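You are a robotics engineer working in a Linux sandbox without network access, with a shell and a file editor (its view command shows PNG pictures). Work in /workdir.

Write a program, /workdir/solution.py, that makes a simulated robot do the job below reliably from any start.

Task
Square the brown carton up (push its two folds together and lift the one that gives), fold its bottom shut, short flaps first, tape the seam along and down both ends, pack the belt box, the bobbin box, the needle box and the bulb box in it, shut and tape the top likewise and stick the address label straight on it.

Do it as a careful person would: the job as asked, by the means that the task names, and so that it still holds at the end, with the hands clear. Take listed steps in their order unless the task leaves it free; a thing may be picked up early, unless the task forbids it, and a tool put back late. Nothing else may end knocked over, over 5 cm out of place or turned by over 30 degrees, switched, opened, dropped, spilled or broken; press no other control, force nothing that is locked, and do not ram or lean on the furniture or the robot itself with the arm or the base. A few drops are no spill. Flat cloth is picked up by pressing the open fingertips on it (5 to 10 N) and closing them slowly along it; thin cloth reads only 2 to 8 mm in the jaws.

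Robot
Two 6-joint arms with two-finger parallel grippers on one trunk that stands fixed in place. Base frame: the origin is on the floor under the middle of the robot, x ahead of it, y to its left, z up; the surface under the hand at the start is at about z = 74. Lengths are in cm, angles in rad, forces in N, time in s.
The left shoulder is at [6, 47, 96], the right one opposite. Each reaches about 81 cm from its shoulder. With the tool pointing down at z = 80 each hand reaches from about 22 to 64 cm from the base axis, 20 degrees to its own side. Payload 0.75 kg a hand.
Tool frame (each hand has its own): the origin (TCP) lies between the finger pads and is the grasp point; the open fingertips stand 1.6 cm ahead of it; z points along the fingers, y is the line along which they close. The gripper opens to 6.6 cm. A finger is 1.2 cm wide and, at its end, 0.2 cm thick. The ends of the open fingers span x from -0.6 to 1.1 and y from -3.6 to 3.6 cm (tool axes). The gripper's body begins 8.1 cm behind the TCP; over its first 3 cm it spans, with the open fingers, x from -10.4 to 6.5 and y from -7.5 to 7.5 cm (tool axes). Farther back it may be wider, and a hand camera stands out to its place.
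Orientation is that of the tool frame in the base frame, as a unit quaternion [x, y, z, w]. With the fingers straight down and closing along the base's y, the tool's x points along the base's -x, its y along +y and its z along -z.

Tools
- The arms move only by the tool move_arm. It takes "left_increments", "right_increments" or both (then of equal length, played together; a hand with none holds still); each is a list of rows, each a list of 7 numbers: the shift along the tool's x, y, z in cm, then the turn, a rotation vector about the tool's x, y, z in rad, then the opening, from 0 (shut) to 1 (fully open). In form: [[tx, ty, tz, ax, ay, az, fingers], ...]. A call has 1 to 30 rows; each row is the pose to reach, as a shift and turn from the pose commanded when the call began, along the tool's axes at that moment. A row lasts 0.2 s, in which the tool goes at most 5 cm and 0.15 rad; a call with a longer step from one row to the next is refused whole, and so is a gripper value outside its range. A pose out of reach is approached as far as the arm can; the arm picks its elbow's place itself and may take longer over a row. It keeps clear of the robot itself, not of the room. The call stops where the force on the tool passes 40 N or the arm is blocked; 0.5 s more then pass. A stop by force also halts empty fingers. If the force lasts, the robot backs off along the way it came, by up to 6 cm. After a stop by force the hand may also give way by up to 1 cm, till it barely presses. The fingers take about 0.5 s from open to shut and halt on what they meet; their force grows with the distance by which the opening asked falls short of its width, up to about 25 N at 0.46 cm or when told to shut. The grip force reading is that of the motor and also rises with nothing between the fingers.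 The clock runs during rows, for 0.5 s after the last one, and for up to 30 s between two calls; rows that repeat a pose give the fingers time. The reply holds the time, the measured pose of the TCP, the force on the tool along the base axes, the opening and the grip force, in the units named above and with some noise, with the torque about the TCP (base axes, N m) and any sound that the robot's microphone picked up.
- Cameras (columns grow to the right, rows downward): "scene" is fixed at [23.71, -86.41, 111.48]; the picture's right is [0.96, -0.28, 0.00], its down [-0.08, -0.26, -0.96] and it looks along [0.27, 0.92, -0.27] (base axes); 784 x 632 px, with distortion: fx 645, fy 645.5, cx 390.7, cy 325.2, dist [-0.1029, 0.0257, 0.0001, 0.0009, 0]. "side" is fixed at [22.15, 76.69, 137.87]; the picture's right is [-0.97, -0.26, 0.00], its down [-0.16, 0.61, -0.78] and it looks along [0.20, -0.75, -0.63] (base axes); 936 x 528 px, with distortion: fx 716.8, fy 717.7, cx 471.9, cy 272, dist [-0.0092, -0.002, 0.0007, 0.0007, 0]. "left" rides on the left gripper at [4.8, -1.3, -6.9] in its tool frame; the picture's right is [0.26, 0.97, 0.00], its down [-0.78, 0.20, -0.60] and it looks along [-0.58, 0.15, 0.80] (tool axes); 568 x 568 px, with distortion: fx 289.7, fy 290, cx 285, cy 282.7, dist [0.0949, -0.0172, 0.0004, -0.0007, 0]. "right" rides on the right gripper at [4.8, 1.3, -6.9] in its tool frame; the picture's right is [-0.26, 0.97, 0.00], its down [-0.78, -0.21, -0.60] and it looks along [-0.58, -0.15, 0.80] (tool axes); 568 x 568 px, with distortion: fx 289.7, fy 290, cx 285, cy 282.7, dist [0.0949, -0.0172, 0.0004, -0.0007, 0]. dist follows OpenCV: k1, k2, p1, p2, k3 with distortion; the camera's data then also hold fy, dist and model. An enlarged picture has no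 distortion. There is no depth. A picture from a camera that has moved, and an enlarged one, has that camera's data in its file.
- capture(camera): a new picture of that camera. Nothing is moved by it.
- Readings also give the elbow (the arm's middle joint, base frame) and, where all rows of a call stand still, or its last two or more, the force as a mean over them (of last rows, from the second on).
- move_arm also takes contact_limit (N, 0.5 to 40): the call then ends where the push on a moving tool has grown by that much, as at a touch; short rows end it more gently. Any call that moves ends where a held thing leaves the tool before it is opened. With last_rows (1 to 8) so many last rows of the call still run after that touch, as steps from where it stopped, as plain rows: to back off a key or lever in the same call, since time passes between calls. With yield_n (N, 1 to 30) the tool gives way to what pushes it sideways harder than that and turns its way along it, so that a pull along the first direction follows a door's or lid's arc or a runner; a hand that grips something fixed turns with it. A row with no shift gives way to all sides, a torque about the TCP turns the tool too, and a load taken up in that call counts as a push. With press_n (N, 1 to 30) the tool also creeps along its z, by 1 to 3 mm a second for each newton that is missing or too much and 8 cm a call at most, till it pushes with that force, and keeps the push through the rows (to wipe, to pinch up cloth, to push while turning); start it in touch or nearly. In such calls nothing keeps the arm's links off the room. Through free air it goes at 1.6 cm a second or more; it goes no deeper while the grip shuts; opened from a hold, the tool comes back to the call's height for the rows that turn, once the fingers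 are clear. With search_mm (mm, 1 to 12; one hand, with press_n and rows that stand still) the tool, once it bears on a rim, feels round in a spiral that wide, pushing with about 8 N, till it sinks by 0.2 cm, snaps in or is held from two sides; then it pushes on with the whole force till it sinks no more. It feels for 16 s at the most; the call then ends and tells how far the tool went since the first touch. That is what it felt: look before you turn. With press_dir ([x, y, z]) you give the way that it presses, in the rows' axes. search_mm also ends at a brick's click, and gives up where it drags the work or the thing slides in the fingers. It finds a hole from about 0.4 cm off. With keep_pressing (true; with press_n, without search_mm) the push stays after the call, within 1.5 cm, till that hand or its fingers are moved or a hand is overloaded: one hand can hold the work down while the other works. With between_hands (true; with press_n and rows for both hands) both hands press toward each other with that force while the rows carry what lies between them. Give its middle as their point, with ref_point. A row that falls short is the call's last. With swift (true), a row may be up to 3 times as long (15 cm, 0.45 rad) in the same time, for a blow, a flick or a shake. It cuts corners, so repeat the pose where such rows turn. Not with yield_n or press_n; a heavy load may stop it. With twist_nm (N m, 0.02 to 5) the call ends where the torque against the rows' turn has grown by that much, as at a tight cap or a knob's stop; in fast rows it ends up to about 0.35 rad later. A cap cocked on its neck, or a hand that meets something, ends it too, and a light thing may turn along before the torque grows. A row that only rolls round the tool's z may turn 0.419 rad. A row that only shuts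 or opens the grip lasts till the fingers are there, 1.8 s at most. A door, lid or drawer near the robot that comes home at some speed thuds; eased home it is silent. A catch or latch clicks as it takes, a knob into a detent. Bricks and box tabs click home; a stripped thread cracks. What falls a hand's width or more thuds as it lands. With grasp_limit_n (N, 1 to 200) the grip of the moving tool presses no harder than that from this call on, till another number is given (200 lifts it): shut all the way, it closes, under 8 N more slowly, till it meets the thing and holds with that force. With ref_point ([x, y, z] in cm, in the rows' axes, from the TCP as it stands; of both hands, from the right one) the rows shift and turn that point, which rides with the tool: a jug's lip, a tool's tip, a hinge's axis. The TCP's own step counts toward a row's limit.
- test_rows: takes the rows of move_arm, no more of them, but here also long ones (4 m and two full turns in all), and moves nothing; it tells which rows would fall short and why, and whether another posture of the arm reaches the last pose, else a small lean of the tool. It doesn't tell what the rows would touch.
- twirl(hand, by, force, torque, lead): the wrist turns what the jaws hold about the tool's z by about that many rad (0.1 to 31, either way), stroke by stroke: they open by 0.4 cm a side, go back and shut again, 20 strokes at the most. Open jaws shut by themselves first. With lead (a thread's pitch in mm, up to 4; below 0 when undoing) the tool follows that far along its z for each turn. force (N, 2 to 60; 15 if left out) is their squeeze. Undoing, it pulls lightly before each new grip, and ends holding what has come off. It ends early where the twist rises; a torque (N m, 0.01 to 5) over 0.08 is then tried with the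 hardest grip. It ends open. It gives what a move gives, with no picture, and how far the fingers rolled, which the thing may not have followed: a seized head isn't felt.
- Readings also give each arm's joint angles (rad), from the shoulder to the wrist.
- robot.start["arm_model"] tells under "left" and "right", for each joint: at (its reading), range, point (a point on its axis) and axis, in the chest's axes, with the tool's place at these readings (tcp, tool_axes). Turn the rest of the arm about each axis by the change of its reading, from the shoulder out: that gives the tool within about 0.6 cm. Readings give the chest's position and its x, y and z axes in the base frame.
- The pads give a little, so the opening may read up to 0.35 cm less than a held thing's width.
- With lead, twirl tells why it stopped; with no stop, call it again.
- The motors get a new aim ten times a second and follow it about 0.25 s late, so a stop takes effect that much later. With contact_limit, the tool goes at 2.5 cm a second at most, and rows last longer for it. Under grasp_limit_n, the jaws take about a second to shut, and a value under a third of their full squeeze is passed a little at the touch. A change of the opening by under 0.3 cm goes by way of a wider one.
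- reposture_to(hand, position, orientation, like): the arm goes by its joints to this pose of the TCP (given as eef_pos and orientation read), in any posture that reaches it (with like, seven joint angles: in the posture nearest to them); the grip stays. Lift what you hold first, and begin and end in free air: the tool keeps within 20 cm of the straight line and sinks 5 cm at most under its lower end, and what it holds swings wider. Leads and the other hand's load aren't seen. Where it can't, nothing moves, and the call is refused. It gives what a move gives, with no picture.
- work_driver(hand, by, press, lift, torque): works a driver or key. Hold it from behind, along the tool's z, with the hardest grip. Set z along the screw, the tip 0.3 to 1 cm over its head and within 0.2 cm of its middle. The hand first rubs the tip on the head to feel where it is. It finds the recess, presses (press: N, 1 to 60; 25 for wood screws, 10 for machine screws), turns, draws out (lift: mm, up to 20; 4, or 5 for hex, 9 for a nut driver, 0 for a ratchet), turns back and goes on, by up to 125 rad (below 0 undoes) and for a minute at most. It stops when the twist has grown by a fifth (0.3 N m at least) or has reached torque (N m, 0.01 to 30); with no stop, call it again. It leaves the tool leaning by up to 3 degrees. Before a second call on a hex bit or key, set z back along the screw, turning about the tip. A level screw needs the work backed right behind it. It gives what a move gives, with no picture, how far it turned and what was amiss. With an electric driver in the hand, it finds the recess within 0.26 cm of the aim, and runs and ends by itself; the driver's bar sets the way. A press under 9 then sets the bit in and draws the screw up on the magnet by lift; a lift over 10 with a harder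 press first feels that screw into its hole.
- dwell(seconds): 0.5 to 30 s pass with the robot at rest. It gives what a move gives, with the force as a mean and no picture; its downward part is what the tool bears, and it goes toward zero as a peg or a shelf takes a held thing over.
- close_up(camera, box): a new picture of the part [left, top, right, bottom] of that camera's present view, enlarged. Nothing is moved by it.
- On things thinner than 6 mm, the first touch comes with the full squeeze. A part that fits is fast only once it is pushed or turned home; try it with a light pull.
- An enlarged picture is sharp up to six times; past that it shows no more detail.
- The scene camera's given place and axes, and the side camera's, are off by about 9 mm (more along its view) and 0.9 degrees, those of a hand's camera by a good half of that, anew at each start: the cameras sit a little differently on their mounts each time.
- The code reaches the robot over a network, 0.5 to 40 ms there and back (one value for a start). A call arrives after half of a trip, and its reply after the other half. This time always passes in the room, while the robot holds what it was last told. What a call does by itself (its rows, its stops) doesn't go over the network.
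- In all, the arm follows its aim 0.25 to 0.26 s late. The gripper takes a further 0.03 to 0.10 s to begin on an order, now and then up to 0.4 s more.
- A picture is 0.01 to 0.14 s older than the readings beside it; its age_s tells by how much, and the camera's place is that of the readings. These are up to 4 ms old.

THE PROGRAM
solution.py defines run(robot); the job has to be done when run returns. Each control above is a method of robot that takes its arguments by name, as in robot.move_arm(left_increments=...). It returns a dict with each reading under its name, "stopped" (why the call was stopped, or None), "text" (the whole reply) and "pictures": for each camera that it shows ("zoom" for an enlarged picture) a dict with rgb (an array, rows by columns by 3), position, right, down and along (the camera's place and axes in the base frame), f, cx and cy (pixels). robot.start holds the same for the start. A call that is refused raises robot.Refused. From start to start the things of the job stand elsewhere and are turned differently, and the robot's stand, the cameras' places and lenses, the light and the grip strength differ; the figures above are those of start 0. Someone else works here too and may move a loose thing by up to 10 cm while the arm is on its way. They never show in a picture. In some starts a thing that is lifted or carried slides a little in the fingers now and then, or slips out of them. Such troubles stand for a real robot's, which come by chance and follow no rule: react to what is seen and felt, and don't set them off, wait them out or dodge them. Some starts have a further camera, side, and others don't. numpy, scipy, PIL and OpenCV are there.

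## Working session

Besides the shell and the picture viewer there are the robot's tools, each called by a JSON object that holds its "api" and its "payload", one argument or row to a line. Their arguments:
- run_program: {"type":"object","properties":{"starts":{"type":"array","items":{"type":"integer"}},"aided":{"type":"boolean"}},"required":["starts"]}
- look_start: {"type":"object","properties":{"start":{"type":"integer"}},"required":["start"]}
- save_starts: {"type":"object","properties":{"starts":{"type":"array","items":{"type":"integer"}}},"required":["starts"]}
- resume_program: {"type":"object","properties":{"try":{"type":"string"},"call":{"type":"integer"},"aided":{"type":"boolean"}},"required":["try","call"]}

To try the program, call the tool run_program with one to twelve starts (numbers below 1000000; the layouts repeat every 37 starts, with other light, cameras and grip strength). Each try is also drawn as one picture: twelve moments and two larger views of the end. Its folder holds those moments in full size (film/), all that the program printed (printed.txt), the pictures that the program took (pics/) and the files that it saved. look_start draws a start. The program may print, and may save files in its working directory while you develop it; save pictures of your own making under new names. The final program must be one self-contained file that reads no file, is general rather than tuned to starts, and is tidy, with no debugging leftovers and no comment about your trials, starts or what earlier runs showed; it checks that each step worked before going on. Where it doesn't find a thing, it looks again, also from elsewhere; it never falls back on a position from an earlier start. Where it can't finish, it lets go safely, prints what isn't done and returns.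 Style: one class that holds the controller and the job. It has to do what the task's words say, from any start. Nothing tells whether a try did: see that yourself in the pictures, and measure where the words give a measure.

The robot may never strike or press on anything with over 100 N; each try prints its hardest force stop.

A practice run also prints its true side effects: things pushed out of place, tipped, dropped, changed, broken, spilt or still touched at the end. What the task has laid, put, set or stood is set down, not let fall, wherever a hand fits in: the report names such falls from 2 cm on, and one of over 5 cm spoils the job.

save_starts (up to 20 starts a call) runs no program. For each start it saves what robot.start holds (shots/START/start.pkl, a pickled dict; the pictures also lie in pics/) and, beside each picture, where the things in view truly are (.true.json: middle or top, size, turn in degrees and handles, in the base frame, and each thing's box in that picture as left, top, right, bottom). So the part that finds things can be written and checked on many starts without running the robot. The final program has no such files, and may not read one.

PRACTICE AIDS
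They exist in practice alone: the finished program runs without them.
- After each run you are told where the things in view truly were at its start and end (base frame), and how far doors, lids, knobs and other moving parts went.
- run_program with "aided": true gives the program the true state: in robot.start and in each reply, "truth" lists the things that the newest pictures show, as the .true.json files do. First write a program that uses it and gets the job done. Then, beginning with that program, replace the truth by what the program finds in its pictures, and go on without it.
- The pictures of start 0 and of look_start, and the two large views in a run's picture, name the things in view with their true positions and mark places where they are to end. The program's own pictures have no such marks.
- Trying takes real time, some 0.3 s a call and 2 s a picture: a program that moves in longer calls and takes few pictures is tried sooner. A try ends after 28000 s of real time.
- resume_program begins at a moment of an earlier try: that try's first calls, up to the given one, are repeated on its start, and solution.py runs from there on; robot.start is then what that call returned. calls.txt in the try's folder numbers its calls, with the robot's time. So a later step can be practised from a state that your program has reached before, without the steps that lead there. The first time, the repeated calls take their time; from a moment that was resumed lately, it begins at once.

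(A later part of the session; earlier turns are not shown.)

View /workdir/tmp/m.png

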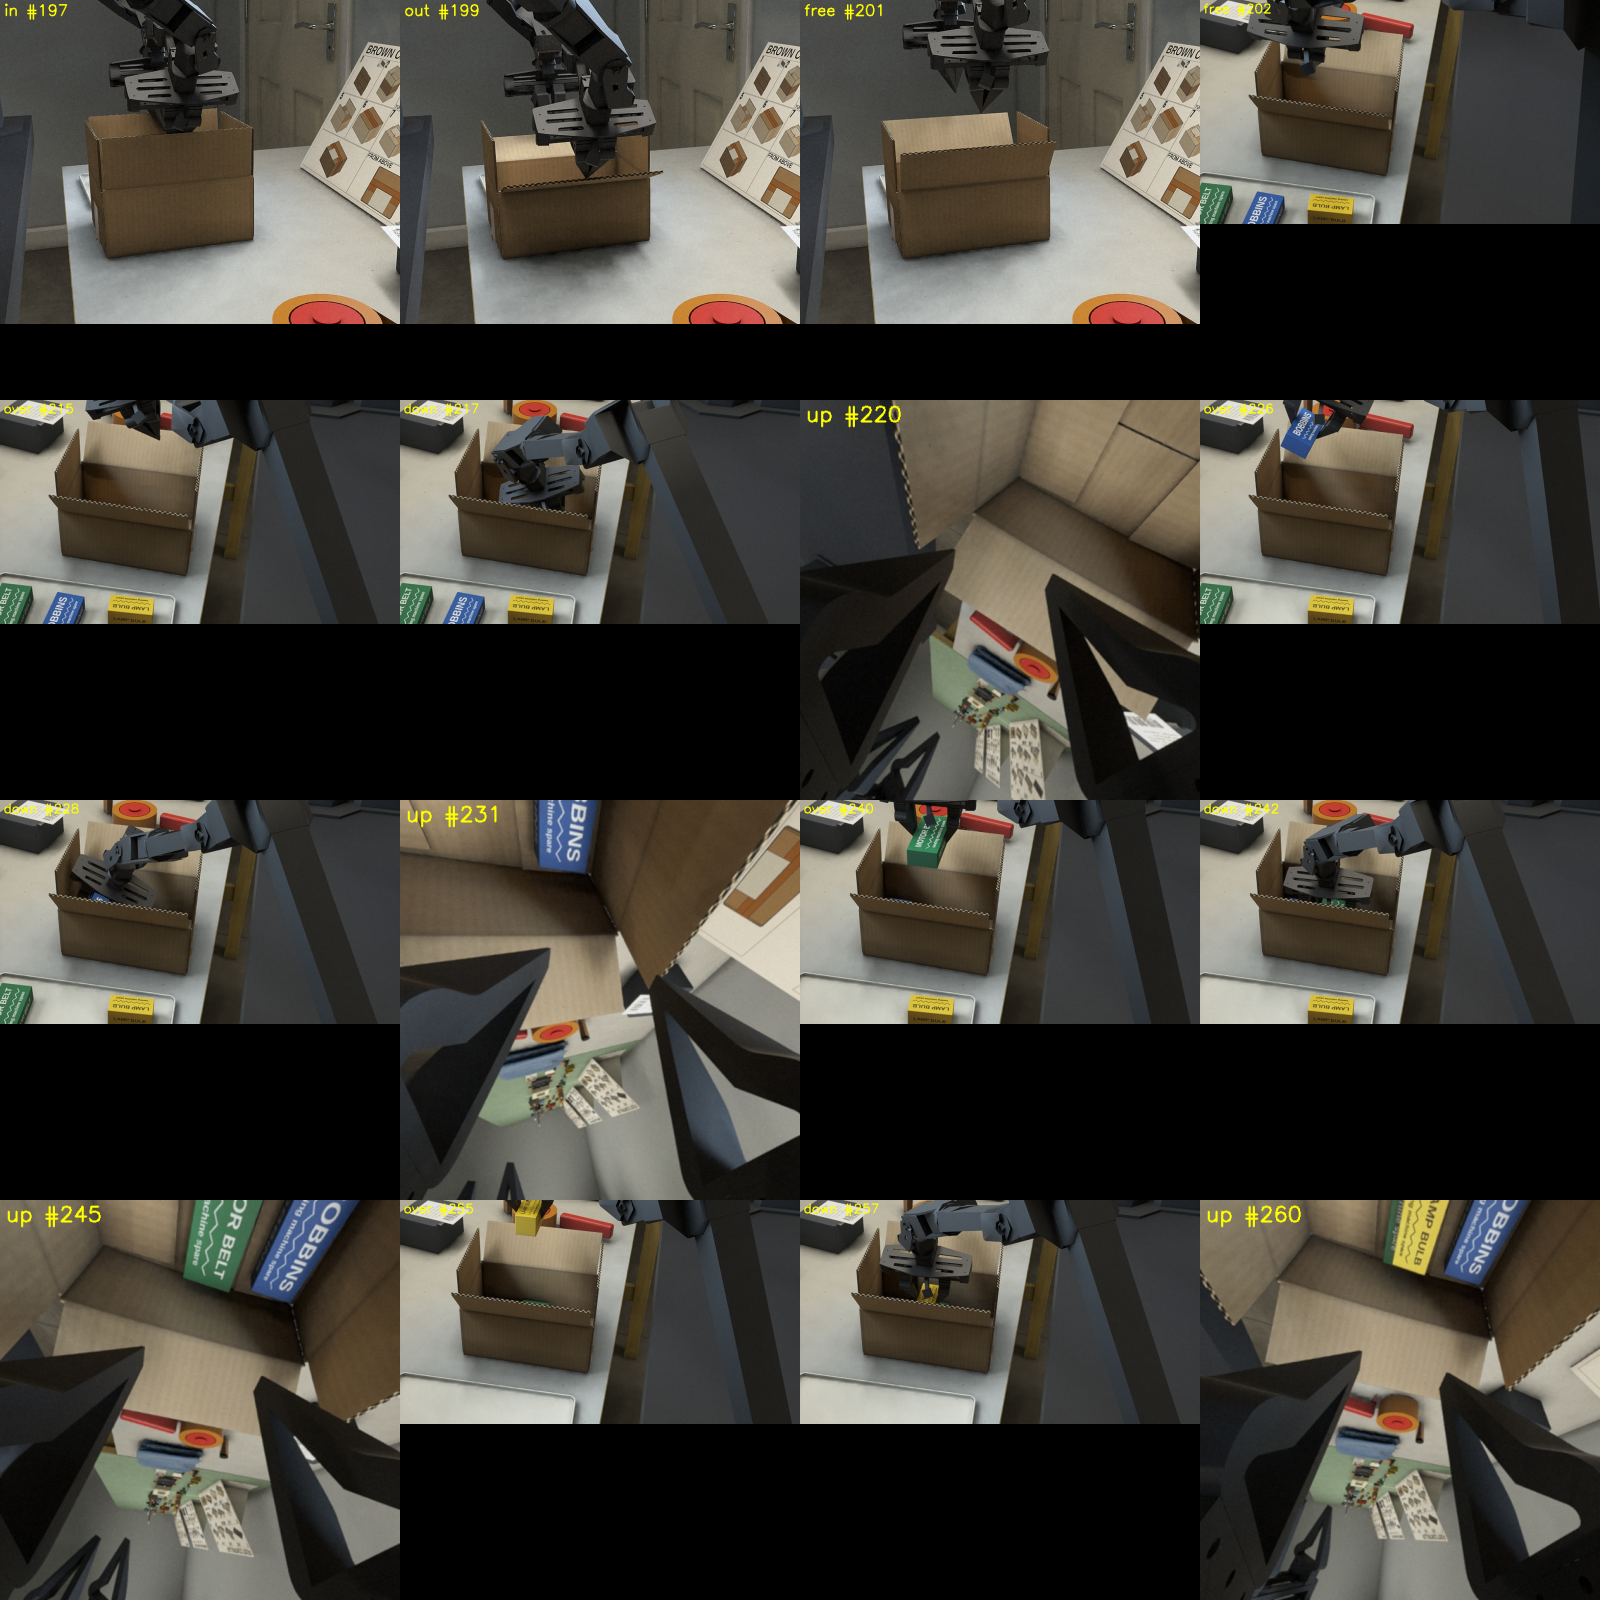

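```bash
cd /workdir; cat runs/060_start0/printed.txt | head -80; wc -l lib/*.py
```

```text
in #196 l: tip [39.8  7.2 90. ] err [ 0.5 -0.2  0.8] F [ 2. -3.  9.] g 0.0 r: tip [39.5 -2.  90.2] err [0.1 0.3 1. ] F [0. 1. 8.] g 0.0
   T in carton[39.7, -5.2, 79.3]y-179.0t90 bbf:90.1 btf:-4.4 fbf:89.7 ftf:-3.7 lw:87.5 rw:87.5
out #198 l: tip [39.4 15.  87.2] err [ 0.3 -0.4  0.9] F [ 2. -4.  8.] g 0.0 r: tip [39.4 -9.4 87.4] err [-0.2  1.   1. ] F [-1.  4.  8.] g 0.0
   T out carton[39.1, -5.2, 79.2]y-179.0t90 bbf:90.1 btf:-71.8 fbf:89.7 ftf:-67.9 lw:87.5
   T free carton[39.1, -5.1, 79.3]y-179.0t90 bbf:90.1 btf:-36 fbf:89.7 ftf:-33.6 lw:87.5 rw:87.5
saved spread at call 203
needle pick left lee 0.07 {'table': 1.0, 'tray': -0.2}
needle place left lee 0.22 {'table': 1.2, 'carton flap 01': 0.8, 'carton wall 1-1': 1.0, 'carton flap 1-1': 1.0, 'carton flap 11': 0.3}
grip #209 l: tip [34.5 30.9 75. ] err [-0.   0.3 -0.2] F [ 1. -0.  5.] g 3.91
   ! 210 ['stopped in row 4 (left hand): the held thing left the tool; the commanded pose is now the measured one']
   T over carton[39.1, -5.1, 79.3]y-179.0t90 btf:-36 fbf:89.7 ftf:-33.6 lw:87.5 rbf:89.8 rw:87.5
{'name': 'needle box', 'centre': [34.5, 30.8, 75.6], 'size': [7.0, 4.0, 2.4], 'yaw': 3.0, 'tilt': 0, 'foot_top_z': [74.4, 76.8]} [34.86  0.44 94.83]
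down #216 l: tip [33.1 -0.6 77.2] err [ 0.2 -0.   0.7] F [0. 0. 3.] g 0.0
   T down carton[39.1, -5.1, 79.3]y-179.0t90 bbf:90.1 btf:-36 fbf:89.7 ftf:-33.6 lbf:90.8 rbf:89.8 rw:87.5
{'name': 'needle box', 'centre': [34.5, 30.8, 75.6], 'size': [7.0, 4.0, 2.4], 'yaw': 3.0, 'tilt': 0, 'foot_top_z': [74.4, 76.8]} [33.08  0.49 76.86]
   T up carton[39.1, -5.1, 79.3]y-179.0t90 btf:-36 fbf:89.7 ftf:-33.6 lw:87.5 rbf:89.8 rw:87.5
{'name': 'needle box', 'centre': [34.5, 30.8, 75.6], 'size': [7.0, 4.0, 2.4], 'yaw': 3.0, 'tilt': 0, 'foot_top_z': [74.4, 76.8]}
saved needle at call 220
bobbin pick left lee 0.45 {'table': 1.4, 'tray': 0.2, 'box belt': 1.5}
bobbin place left lee 0.26 {'table': 1.6, 'carton wall 0-1': 1.9, 'carton flap 0-1': 0.9, 'carton wall 1-1': 1.0, 'carton flap 1-1': 1.1, 'carton flap 11': 0.6}
grip #223 l: tip [43.7 24.9 75.8] err [-0.1  0.   0.2] F [1. 0. 4.] g 4.45
   T over carton[39.1, -5.1, 79.3]y-179.0t90 btf:-36 fbf:89.7 ftf:-33.6 lbf:90.8 lw:87.5 rw:87.5
{'name': 'bobbin box', 'centre': [43.9, 1.5, 94.9], 'size': [9.5, 4.5, 2.8], 'yaw': -90.0, 'tilt': 24, 'foot_top_z': [92.6, 97.1]} [43.77  1.41 95.11]
down #227 l: tip [45.8 -0.1 77. ] err [0.  0.1 0.1] F [-10.  11.   5.] g 4.45
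   T down carton[39.2, -5.2, 79.2]y-179.0t90 bbf:90.1 btf:-35.9 fbf:89.7 ftf:-33.6 lbf:89.8 lw:87.5 rbf:89.8
{'name': 'bobbin box', 'centre': [45.6, 1.6, 76.9], 'size': [9.5, 4.5, 2.8], 'yaw': -90.0, 'tilt': 23, 'foot_top_z': [74.7, 79.1]} [45.67  1.31 77.14]
   T up carton[39.0, -5.2, 79.2]y-179.0t90 bbf:90.1 btf:-35.9 fbf:89.7 ftf:-33.5 lbf:89.8 lw:87.5
{'name': 'bobbin box', 'centre': [46.0, 1.6, 76.2], 'size': [9.5, 4.5, 2.8], 'yaw': -90.0, 'tilt': 0, 'foot_top_z': [74.7, 77.6]}
saved bobbin at call 231
belt pick left lee 0.41 {'table': 1.6, 'tray': 0.4}
belt place left lee 0.29 {'carton wall 1-1': 1.0, 'carton flap 1-1': 1.1, 'carton flap 11': 1.6, 'box needle': 0.7, 'box bobbin': 0.4}
grip #234 l: tip [52.  25.9 75.5] err [-0.3  0.2 -0.3] F [-3.  2.  3.] g 4.86
   T over carton[39.0, -5.2, 79.2]y-179.0t90 btf:-35.9 fbf:89.7 ftf:-33.5 lbf:89.8 lw:87.5 rw:87.5
{'name': 'belt box', 'centre': [39.3, 1.6, 94.1], 'size': [11.0, 5.0, 3.0], 'yaw': -90.0, 'tilt': 3, 'foot_top_z': [92.3, 95.9]} [39.17  1.6  93.91]
down #241 l: tip [39.2 -0.4 76.5] err [-0.2 -0.   0.1] F [-2.  4.  3.] g 4.86
   T down carton[39.0, -5.2, 79.2]y-179.0t90 bbf:90.1 fbf:89.7 ftf:-33.5 lbf:89.8 lw:87.5 rbf:89.8 rw:87.5
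{'name': 'belt box', 'centre': [39.1, 1.5, 76.8], 'size': [11.0, 5.0, 3.0], 'yaw': -90.0, 'tilt': 4, 'foot_top_z': [74.9, 78.7]} [39.37  1.5  76.45]
   T up carton[39.0, -5.2, 79.2]y-179.0t90 btf:-35.9 fbf:89.7 ftf:-33.5 lbf:89.8 lw:87.5 rw:87.5
{'name': 'belt box', 'centre': [39.1, 1.4, 75.9], 'size': [11.0, 5.0, 3.0], 'yaw': -90.0, 'tilt': 0, 'foot_top_z': [74.3, 77.4]}
saved belt at call 245
bulb pick left lee 0.28 {'table': 2.0, 'tray': 0.8, 'carton flap 1-1': 0.3}
bulb place left lee 0.35 {'carton flap 1-1': 2.0, 'box belt': 1.8}
grip #249 l: tip [35.1 22.2 76.2] err [ 0. -0. -0.] F [ 2. -3.  3.] g 3.31
   T over carton[39.2, -5.6, 79.2]y-178.0t90 btf:-35.7 fbf:89.7 ftf:-33.5 lbf:89.8 lw:87.5 rw:87.5
{'name': 'bulb box', 'centre': [39.6, 0.7, 98.0], 'size': [6.8, 3.4, 3.4], 'yaw': -89.0, 'tilt': 1, 'foot_top_z': [96.2, 99.7]} [39.44  0.62 98.03]
down #256 l: tip [39.7 -0.4 80.9] err [ 0.3 -0.   1.1] F [ 0. -1.  4.] g 3.31
   T down carton[39.2, -5.6, 79.2]y-178.0t90 bbf:90.1 fbf:89.7 ftf:-33.5 lbf:89.8 lw:87.5 rbf:89.8 rw:87.5
{'name': 'bulb box', 'centre': [39.7, 0.6, 80.5], 'size': [6.8, 3.4, 3.4], 'yaw': -89.0, 'tilt': 4, 'foot_top_z': [78.6, 82.5]} [39.38  0.6  79.65]
   T up carton[39.2, -5.6, 79.2]y-178.0t90 btf:-35.7 fbf:89.7 ftf:-33.5 lbf:89.8 lw:87.5 rw:87.5
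{'name': 'bulb box', 'centre': [39.7, 0.6, 79.1], 'size': [6.8, 3.4, 3.4], 'yaw': -89.0, 'tilt': 0, 'foot_top_z': [77.4, 80.8]}
saved bulb at call 260
   43 lib/base.py
  389 lib/core.py
   90 lib/ctl.py
  105 lib/dev.py
   30 lib/job0.py
   26 lib/vis.py
  683 total
```

```bash
cd /workdir; cat lib/core.py
```

```text
import numpy as np
import cv2
from scipy.optimize import least_squares
from scipy.spatial.transform import Rotation

LEFT, RIGHT = HANDS = ("left", "right")
X, Y, Z = np.eye(3)
TABLE = 74.0
JOINTS = [0, 1, 3, 4, 5, 6]
UPPER_ARM, FOREARM, HAND_LENGTH, ELBOW_OFFSET = 30.594, 30.0, 19.975, 0.1974
TOOL_IN_WRIST = np.array([[0.0, 0, 1], [0, 1, 0], [-1, 0, 0]])
JOINT_FRICTION = np.array([4.0, 9.5, 8.5, 3.0, 3.0, 6.0]) / 1000
JOINT_SAG = np.array([0.0, 3.5, 2.8, 7.0, 0.7, -2.5]) / 1000
JOINT_STIFFNESS = np.array([70.0, 190, 160, 40, 55, 20])
TIP = 1.6
FULL_GAP = 6.6
rad = np.radians


class Stuck(Exception):
    pass


def unit(v):
    v = np.asarray(v, float)
    return v / np.linalg.norm(v)


def rot(v):
    return Rotation.from_rotvec(v).as_matrix()


def rotvec(R):
    return Rotation.from_matrix(R).as_rotvec()


def pose(p, R=None):
    T = np.eye(4)
    T[:3, 3] = p
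    if R is not None:
        T[:3, :3] = R
    return T


def inv(T):
    return pose(-T[:3, :3].T @ T[:3, 3], T[:3, :3].T)


def apply(T, points):
    return np.asarray(points, float) @ T[:3, :3].T + T[:3, 3]


def shift(T, d):
    return pose(T[:3, 3] + d, T[:3, :3])


def turn_about(T, point, v):
    R = rot(v)
    return pose(point - R @ point, R) @ T


def axes(z, y):
    z = unit(z)
    y = unit(y - z * (z @ y))
    return np.c_[np.cross(y, z), y, z]


def blend(A, B, s):
    return pose(A[:3, 3] + (B[:3, 3] - A[:3, 3]) * s, A[:3, :3] @ rot(rotvec(A[:3, :3].T @ B[:3, :3]) * s))


def span(A, B, distance, angle):
    """How far two poses are apart, in units of a distance or an angle, whichever is more."""
    return max(np.linalg.norm(B[:3, 3] - A[:3, 3]) / distance, np.linalg.norm(rotvec(A[:3, :3].T @ B[:3, :3])) / angle)


def camera_pose(picture):
    return pose(picture["position"], Rotation.from_matrix(np.c_[picture["right"], picture["down"], picture["along"]]).as_matrix())


def tip(p, R, side=0.0):
    """The tool pose that has the fingertips' middle, or a point `side` cm off it along y, at p."""
    return pose(np.asarray(p, float) - TIP * R[:, 2] - side * R[:, 1], R)


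def spin(axis, angles):
    """Rotation matrices about a coordinate axis, one for each angle."""
    R = np.zeros(np.shape(angles) + (3, 3))
    i, j = (axis + 1) % 3, (axis + 2) % 3
    R[..., axis, axis] = 1
    R[..., i, i] = R[..., j, j] = np.cos(angles)
    R[..., j, i] = np.sin(angles)
    R[..., i, j] = -R[..., j, i]
    return R


def block(centre, size, R=None):
    return pose(centre, R), np.asarray(size, float) / 2


def grid(xs, ys, zs, radius=0.0):
    return [(x, y, z, radius) for x in xs for y in ys for z in zs]


def hand_spheres(opening):
    """Points with radii that outline the gripper, in the tool frame."""
    gap = opening * FULL_GAP / 2
    spheres = []
    for back in (0.0, 1.5, 3.0, 5.0, 6.7):
        wide, inner, outer = 0.6 + 0.32 * back, gap + 0.1 * back, gap + 0.2 + 0.38 * back
        spheres += grid((-wide, wide), (-outer, -inner, inner, outer), (TIP - back,))
    spheres += grid((-2.5, 1.5), np.linspace(-7.5, 7.5, 7), (-7.1, -9.9))
    spheres += grid((4.0, 6.2), (-2.4, 0.0, 2.4), (-6.7, -8.9))
    spheres += grid((-11.0, -8.5, -6.0), (-2.7, 0.0, 2.7), (-9.1, -13.7))
    spheres += grid((0.0,), (0.0,), (-12.0, -15.0, -18.0, -20.0), 3.4)
    return np.array(spheres)


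def block_distance(points, solid):
    T, half = solid
    d = np.abs((points - T[:3, 3]) @ T[:3, :3]) - half
    return np.linalg.norm(np.maximum(d, 0), axis=-1) + np.minimum(d.max(axis=-1), 0)


class Arms:
    def __init__(self, robot):
        self.robot = robot
        self.last = robot.start
        chest = np.array(robot.start["chest position"])
        model = robot.start["arm_model"]
        self.shoulder = {h: chest + model[h]["point"][1] for h in HANDS}
        self.sense = {h: np.sign(model[h]["axis"][0][2]) for h in HANDS}
        self.limits = np.array(model[LEFT]["range"])[JOINTS] + [0.1, -0.1]
        self.limits[4] = 0.2, 2.0
        self.limits[2, 0] = 0.4
        self.offset = {h: np.zeros(6) for h in HANDS}
        self.opening = {h: 1.0 for h in HANDS}
        self.load = {h: np.zeros((0, 4)) for h in HANDS}
        self.commanded, self.aim, self.drift, self.bias = {}, {}, {}, {}
        for h in HANDS:
            self.resync(h)
        self.mount = {h: inv(self.commanded[h]) @ camera_pose(robot.start["pictures"][h]) for h in HANDS}
        self.solids = {"table": block([70, 0, TABLE - 5], [94, 300, 10]),
                       "platform": block([-10, 0, 73.5], [57, 130, 20])}
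        self.rng = np.random.default_rng(0)

    # ---- kinematics

    def chain(self, h, q):
        """Elbow, wrist, tool position and tool axes for joint angles q (any leading shape)."""
        q, s = np.asarray(q, float), self.sense[h]
        waist = spin(2, s * q[..., 0])
        elbow = self.shoulder[h] + UPPER_ARM * (waist @ spin(1, q[..., 1] + ELBOW_OFFSET))[..., 2]
        fore = waist @ spin(1, q[..., 1] + q[..., 2] - np.pi / 2)
        wrist = elbow + FOREARM * fore[..., 0]
        R = fore @ spin(0, s * q[..., 3]) @ spin(1, q[..., 4]) @ spin(0, s * q[..., 5]) @ TOOL_IN_WRIST
        return elbow, wrist, wrist + HAND_LENGTH * R[..., 2], R

    def fk(self, h, q):
        return pose(*self.chain(h, q)[2:])

    def ik(self, h, T):
        """The joint angles that put the tool at the poses T, with the wrist bent forward; NaN where it is too far."""
        s, T = self.sense[h], np.asarray(T)
        x, y, z = np.moveaxis(T[..., :3, 3] - HAND_LENGTH * T[..., :3, 2] - self.shoulder[h], -1, 0)
        d = np.sqrt(x * x + y * y + z * z)
        d = np.where((d > 12) & (d < UPPER_ARM + FOREARM - 0.2), d, np.nan)
        q0 = s * np.arctan2(y, x)
        upper = np.arctan2(np.hypot(x, y), z) - np.arccos((UPPER_ARM ** 2 + d * d - FOREARM ** 2) / (2 * UPPER_ARM * d))
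        bend = np.arccos((d * d - UPPER_ARM ** 2 - FOREARM ** 2) / (2 * UPPER_ARM * FOREARM))
        M = np.swapaxes(spin(2, s * q0) @ spin(1, upper + bend - np.pi / 2), -1, -2) @ T[..., :3, :3] @ TOOL_IN_WRIST.T
        return np.stack([q0, upper - ELBOW_OFFSET, bend + ELBOW_OFFSET, s * np.arctan2(M[..., 1, 0], -M[..., 2, 0]),
                         np.arccos(np.clip(M[..., 0, 0], -1, 1)), s * np.arctan2(M[..., 0, 1], M[..., 0, 2])], -1)

    def leeway(self, Q):
        """How far joint angles stay from their limits and from the stretched arm; negative if they are out of reach."""
        return np.nan_to_num(np.minimum(Q - self.limits[:, 0], self.limits[:, 1] - Q).min(-1), nan=-1.0)

    def postures(self, h, T):
        q = self.ik(h, T)
        return [q] if self.leeway(q) > 0 else []

    def follow(self, h, poses, q=None, jump=0.7):
        """Joint angles along closely spaced poses, starting from q; None if the arm cannot follow them."""
        Q = self.ik(h, poses)
        if self.leeway(Q).min() > 0 and np.abs(np.diff(Q, axis=0, prepend=[Q[0] if q is None else q])).max() <= jump:
            return Q
        return None

    def loaded(self, h, T, force, point=(0, 0, TIP)):
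        """The pose to aim at so that the soft arm, held at T by what it touches, pushes with this force at a tool point."""
        q = self.ik(h, T)
        if self.leeway(q) <= 0:
            raise Stuck(f"a pose is out of the {h} hand's reach")
        p, R = self.chain(h, q + np.r_[np.eye(6) * 1e-4, np.zeros((1, 6))])[2:]
        p = p + R @ np.array(point, float)
        return self.fk(h, q + (p[:6] - p[6]) / 1e-2 @ force / JOINT_STIFFNESS)

    def read_pose(self, h):
        return pose(self.last[h + "_eef_pos"], Rotation.from_quat(self.last[h + "_orientation"]).as_matrix())

    def joints(self, h):
        coarse, fine = np.array(self.last[h + "_joint angles"])[JOINTS], self.ik(h, self.read_pose(h))
        return (fine if np.abs(fine - coarse).max() < 0.03 else coarse) + self.offset[h]

    def at(self, h):
        return self.fk(h, self.joints(h))

    def goal(self, h):
        return self.fk(h, self.aim[h])

    def tip_at(self, h, side=0.0):
        return apply(self.at(h), [0, side, TIP])

    def gap(self, h):
        return self.last[h + "_finger_gap"]

    def resync(self, h):
        self.commanded[h], self.aim[h] = self.read_pose(h), self.joints(h)
        self.drift[h], self.bias[h] = np.zeros(6), np.zeros(6)

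    # ---- clearance

    def body(self, h, Q, opening=None):
        """Centres (poses x points x 3) and radii of the spheres that outline an arm and its load."""
        elbow, wrist, p, R = self.chain(h, np.atleast_2d(Q))
        spheres = np.r_[hand_spheres(self.opening[h] if opening is None else opening), self.load[h]]
        hand = p[:, None] + np.einsum("nij,kj->nki", R, spheres[:, :3])
        along = np.linspace(0, 0.85, 6)[None, :, None]
        arm = elbow[:, None] * (1 - along) + wrist[:, None] * along
        return np.concatenate([hand, arm], 1), np.r_[spheres[:, 3], np.full(6, 3.4)]

    def clearance(self, h, Q, ignore=(), other=None, opening=None, detail=False):
        """The least distance to the known solids and to the other arm, for each row of joint angles."""
        points, radii = self.body(h, Q, opening)
        gaps = {name: (block_distance(points, solid) - radii).min(1)
                for name, solid in self.solids.items() if not name.startswith(tuple(ignore))}
        if "arm" not in ignore:
            mate = HANDS[h == LEFT]
            there, sizes = self.body(mate, self.aim[mate] if other is None else other)
            d2 = (points ** 2).sum(2)[:, :, None] + (there ** 2).sum(2)[:, None] - 2 * points @ there.transpose(0, 2, 1)
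            gaps["arm"] = (np.sqrt(np.maximum(d2, 0)) - radii[:, None] - sizes).min((1, 2)) - 1.0
        if detail:
            return gaps
        return np.min(list(gaps.values()), 0)

    def plan(self, h, target, margin=2.0, ignore=()):
        """A path by the joints from the present aim to the target angles that keeps clear of everything."""
        start = self.aim[h]
        weights = np.array([55, 55, 40, 18, 22, 12.0])
        ends = self.clearance(h, [start, target], ignore)

        def line(a, b):
            return np.linspace(a, b, int(np.linalg.norm((b - a) * weights) / 1.5) + 2)

        def free(a, b):
            Q = line(a, b)
            need = np.full(len(Q), margin)
            for end, gap in zip((start, target), ends):
                need = np.minimum(need, gap - 0.15 + 0.15 * np.linalg.norm((Q - end) * weights, axis=1))
            return np.all(self.clearance(h, Q, ignore) >= need)

        def raised(q):
            T, options = self.fk(h, q), [[]]
            for d in (Z * 6, -T[:3, 2] * 6 + Z * 2, Z * 14, -T[:3, 2] * 8 + Z * 12, Z * 24 - X * 4):
                path = self.follow(h, [shift(T, d * s) for s in (0.25, 0.5, 0.75, 1)], q)
                if path is not None and free(q, path[-1]):
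                    options.append([path[-1]])
            return options

        def length(nodes):
            return np.linalg.norm(np.diff(nodes, axis=0) * weights, axis=1).sum()

        if free(start, target):
            return [target]
        routes = [([start] + a, b + [target]) for a in raised(start) for b in raised(target)]
        for head, tail in sorted(routes, key=lambda r: length(r[0] + r[1])):
            if free(head[-1], tail[0]):
                return head[1:] + tail
        for attempt in range(400):
            head, tail = routes[self.rng.integers(len(routes))]
            via = (head[-1] + tail[0]) / 2 + self.rng.normal(size=6) * [0.3, 0.3, 0.3, 0.5, 0.5, 0.7] * (0.5 + attempt / 300)
            via = np.clip(via - [0, 0.2, 0, 0, 0, 0], *self.limits.T)
            if self.clearance(h, via, ignore)[0] > margin and free(head[-1], via) and free(via, tail[0]):
                return head[1:] + [via] + tail
        raise Stuck(f"no free way for the {h} hand")

    # ---- motion

    def call(self, name, **arguments):
        reply = getattr(self.robot, name)(**arguments)
        if "left_eef_pos" in reply:
            self.last = reply
        return reply

    def motor_pose(self, h, q):
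        """The pose to command so that the soft, rubbing joints come to the true angles q."""
        self.drift[h] = np.clip(self.drift[h] + (q - self.aim[h]) / 0.002, -1, 1)
        self.aim[h] = q
        return self.fk(h, q - self.offset[h] + JOINT_FRICTION * self.drift[h] - JOINT_SAG + self.bias[h])

    def play(self, paths, hold=0, **options):
        """Runs rows of true joint angles, for one hand or both; tells whether they ran to their end."""
        rows = [{h: self.commanded[h] for h in paths}]
        for i in range(max(len(Q) for Q in paths.values()) + hold):
            before, after = rows[-1], {h: self.motor_pose(h, Q[min(i, len(Q) - 1)]) for h, Q in paths.items()}
            parts = int(max(span(before[h], after[h], 4.9, 0.147) for h in paths)) + 1
            rows += [{h: blend(before[h], after[h], (k + 1) / parts) for h in paths} for k in range(parts)]
        for chunk in np.array_split(rows[1:], np.ceil((len(rows) - 1) / 30)):
            steps = {h: [inv(self.commanded[h]) @ row[h] for row in chunk] for h in paths}
            reply = self.call("move_arm", **options, **{
                h + "_increments": [[*map(float, S[:3, 3]), *map(float, rotvec(S[:3, :3])), float(self.opening[h])] for S in steps[h]]
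                for h in paths})
            self.commanded.update(chunk[-1])
            if reply["stopped"]:
                for h in paths:
                    self.resync(h)
                return False
        return True

    def settle(self, *hands, within=0.15):
        """Takes out what is left of the tracking error of hands that stand in free air."""
        for attempt in range(3):
            astray = [h for h in hands if span(self.at(h), self.goal(h), within, 0.02) > 1]
            if not astray:
                return
            for h in astray:
                error = np.clip(self.aim[h] - self.joints(h), -0.04, 0.04)
                moves = np.abs(error) > 0.0015
                self.bias[h] = self.bias[h] + error * moves * np.where(error * self.drift[h] < 0, 0.5, 1.0)
                self.drift[h] = np.where(moves, np.sign(error), self.drift[h])
            self.play({h: [self.aim[h]] for h in astray})

    def move(self, left=None, right=None, speed=8.0, turn=0.6, hold=0, grip=None, **options):
        """Moves the tools on straight lines through true poses; lists for both hands keep in step."""
        ways = {h: list(way) if isinstance(way, list) else [way] for h, way in zip(HANDS, (left, right)) if way is not None}
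        for h, opening in (grip or {}).items():
            self.opening[h] = opening
            ways.setdefault(h, [self.goal(h)])
        legs = max(len(way) for way in ways.values())
        ways = {h: [self.goal(h)] + way + way[-1:] * (legs - len(way)) for h, way in ways.items()}
        rows = np.max([[span(a, b, speed, turn) / 0.2 for a, b in zip(way, way[1:])] for way in ways.values()], 0)
        marks = np.r_[0, np.cumsum(rows + 1e-6)]
        times = np.interp(np.linspace(0, marks[-1], int(np.ceil(marks[-1])) + 1)[1:], marks, np.arange(legs + 1))
        for refinement in range(4):
            paths = {h: self.follow(h, [blend(way[i], way[i + 1], t - i) for t in times for i in [min(int(t), legs - 1)]], self.aim[h], 2.0)
                     for h, way in ways.items()}
            if any(Q is None for Q in paths.values()):
                raise Stuck("a hand cannot follow its way")
            jumps = np.max([np.abs(np.diff(np.r_[[self.aim[h]], Q], axis=0)).max(1) for h, Q in paths.items()], 0) > 0.3
            if not jumps.any():
                break
            times = np.sort(np.r_[times, ((np.r_[0, times[:-1]] + times) / 2)[jumps]])
        else:
            raise Stuck("a hand's way twists its wrist")
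        return self.play(paths, hold, **options)

    def travel(self, h, target, opening=None, margin=2.0, ignore=(), pace=1.0):
        """Goes through free air to a pose or to joint angles."""
        if np.shape(target) == (4, 4):
            options = self.postures(h, target)
            if not options:
                raise Stuck(f"a pose is out of the {h} hand's reach")
            target = min(options, key=lambda q: np.abs(q - self.aim[h]).sum())
        if opening is not None:
            self.opening[h] = opening
        nodes = [self.aim[h]] + self.plan(h, target, margin, ignore)
        self.bias[h] = self.bias[h] * 0.5
        Q = np.concatenate([np.linspace(a, b, 60) for a, b in zip(nodes, nodes[1:])])
        p, R = self.chain(h, Q)[2:]
        turned = np.linalg.norm(rotvec(R[:-1].transpose(0, 2, 1) @ R[1:]), axis=1)
        cost = np.max([np.linalg.norm(np.diff(p, axis=0), axis=1) / 4.0, turned / 0.135, np.abs(np.diff(Q, axis=0)).max(1) / 0.2], 0)
        marks = np.r_[0, np.cumsum(cost / pace + 1e-9)]
        times = np.linspace(0, marks[-1], int(np.ceil(marks[-1])) + 1)[1:]
        if not self.play({h: np.array([np.interp(times, marks, column) for column in Q.T]).T}):
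            raise Stuck(f"the {h} hand met something on its way")

    def viewpoint(self, h, eye, target, margin=2.0, ignore=()):
        """The nearest free posture that has the hand's camera at `eye`, looking at `target`."""
        along = unit(np.asarray(target, float) - eye)
        first = axes(along, X if abs(along[0]) < 0.9 else Z)
        options = [q for roll in np.arange(0, 6.28, 0.2)
                   for q in self.postures(h, pose(eye, first @ rot(Z * roll)) @ inv(self.mount[h])) if abs(q[4]) > 0.25]
        if options:
            options = np.array(options)
            options = options[self.clearance(h, options, ignore) > margin]
        if not len(options):
            return None
        return min(options, key=lambda q: np.linalg.norm(q - self.aim[h]))
```

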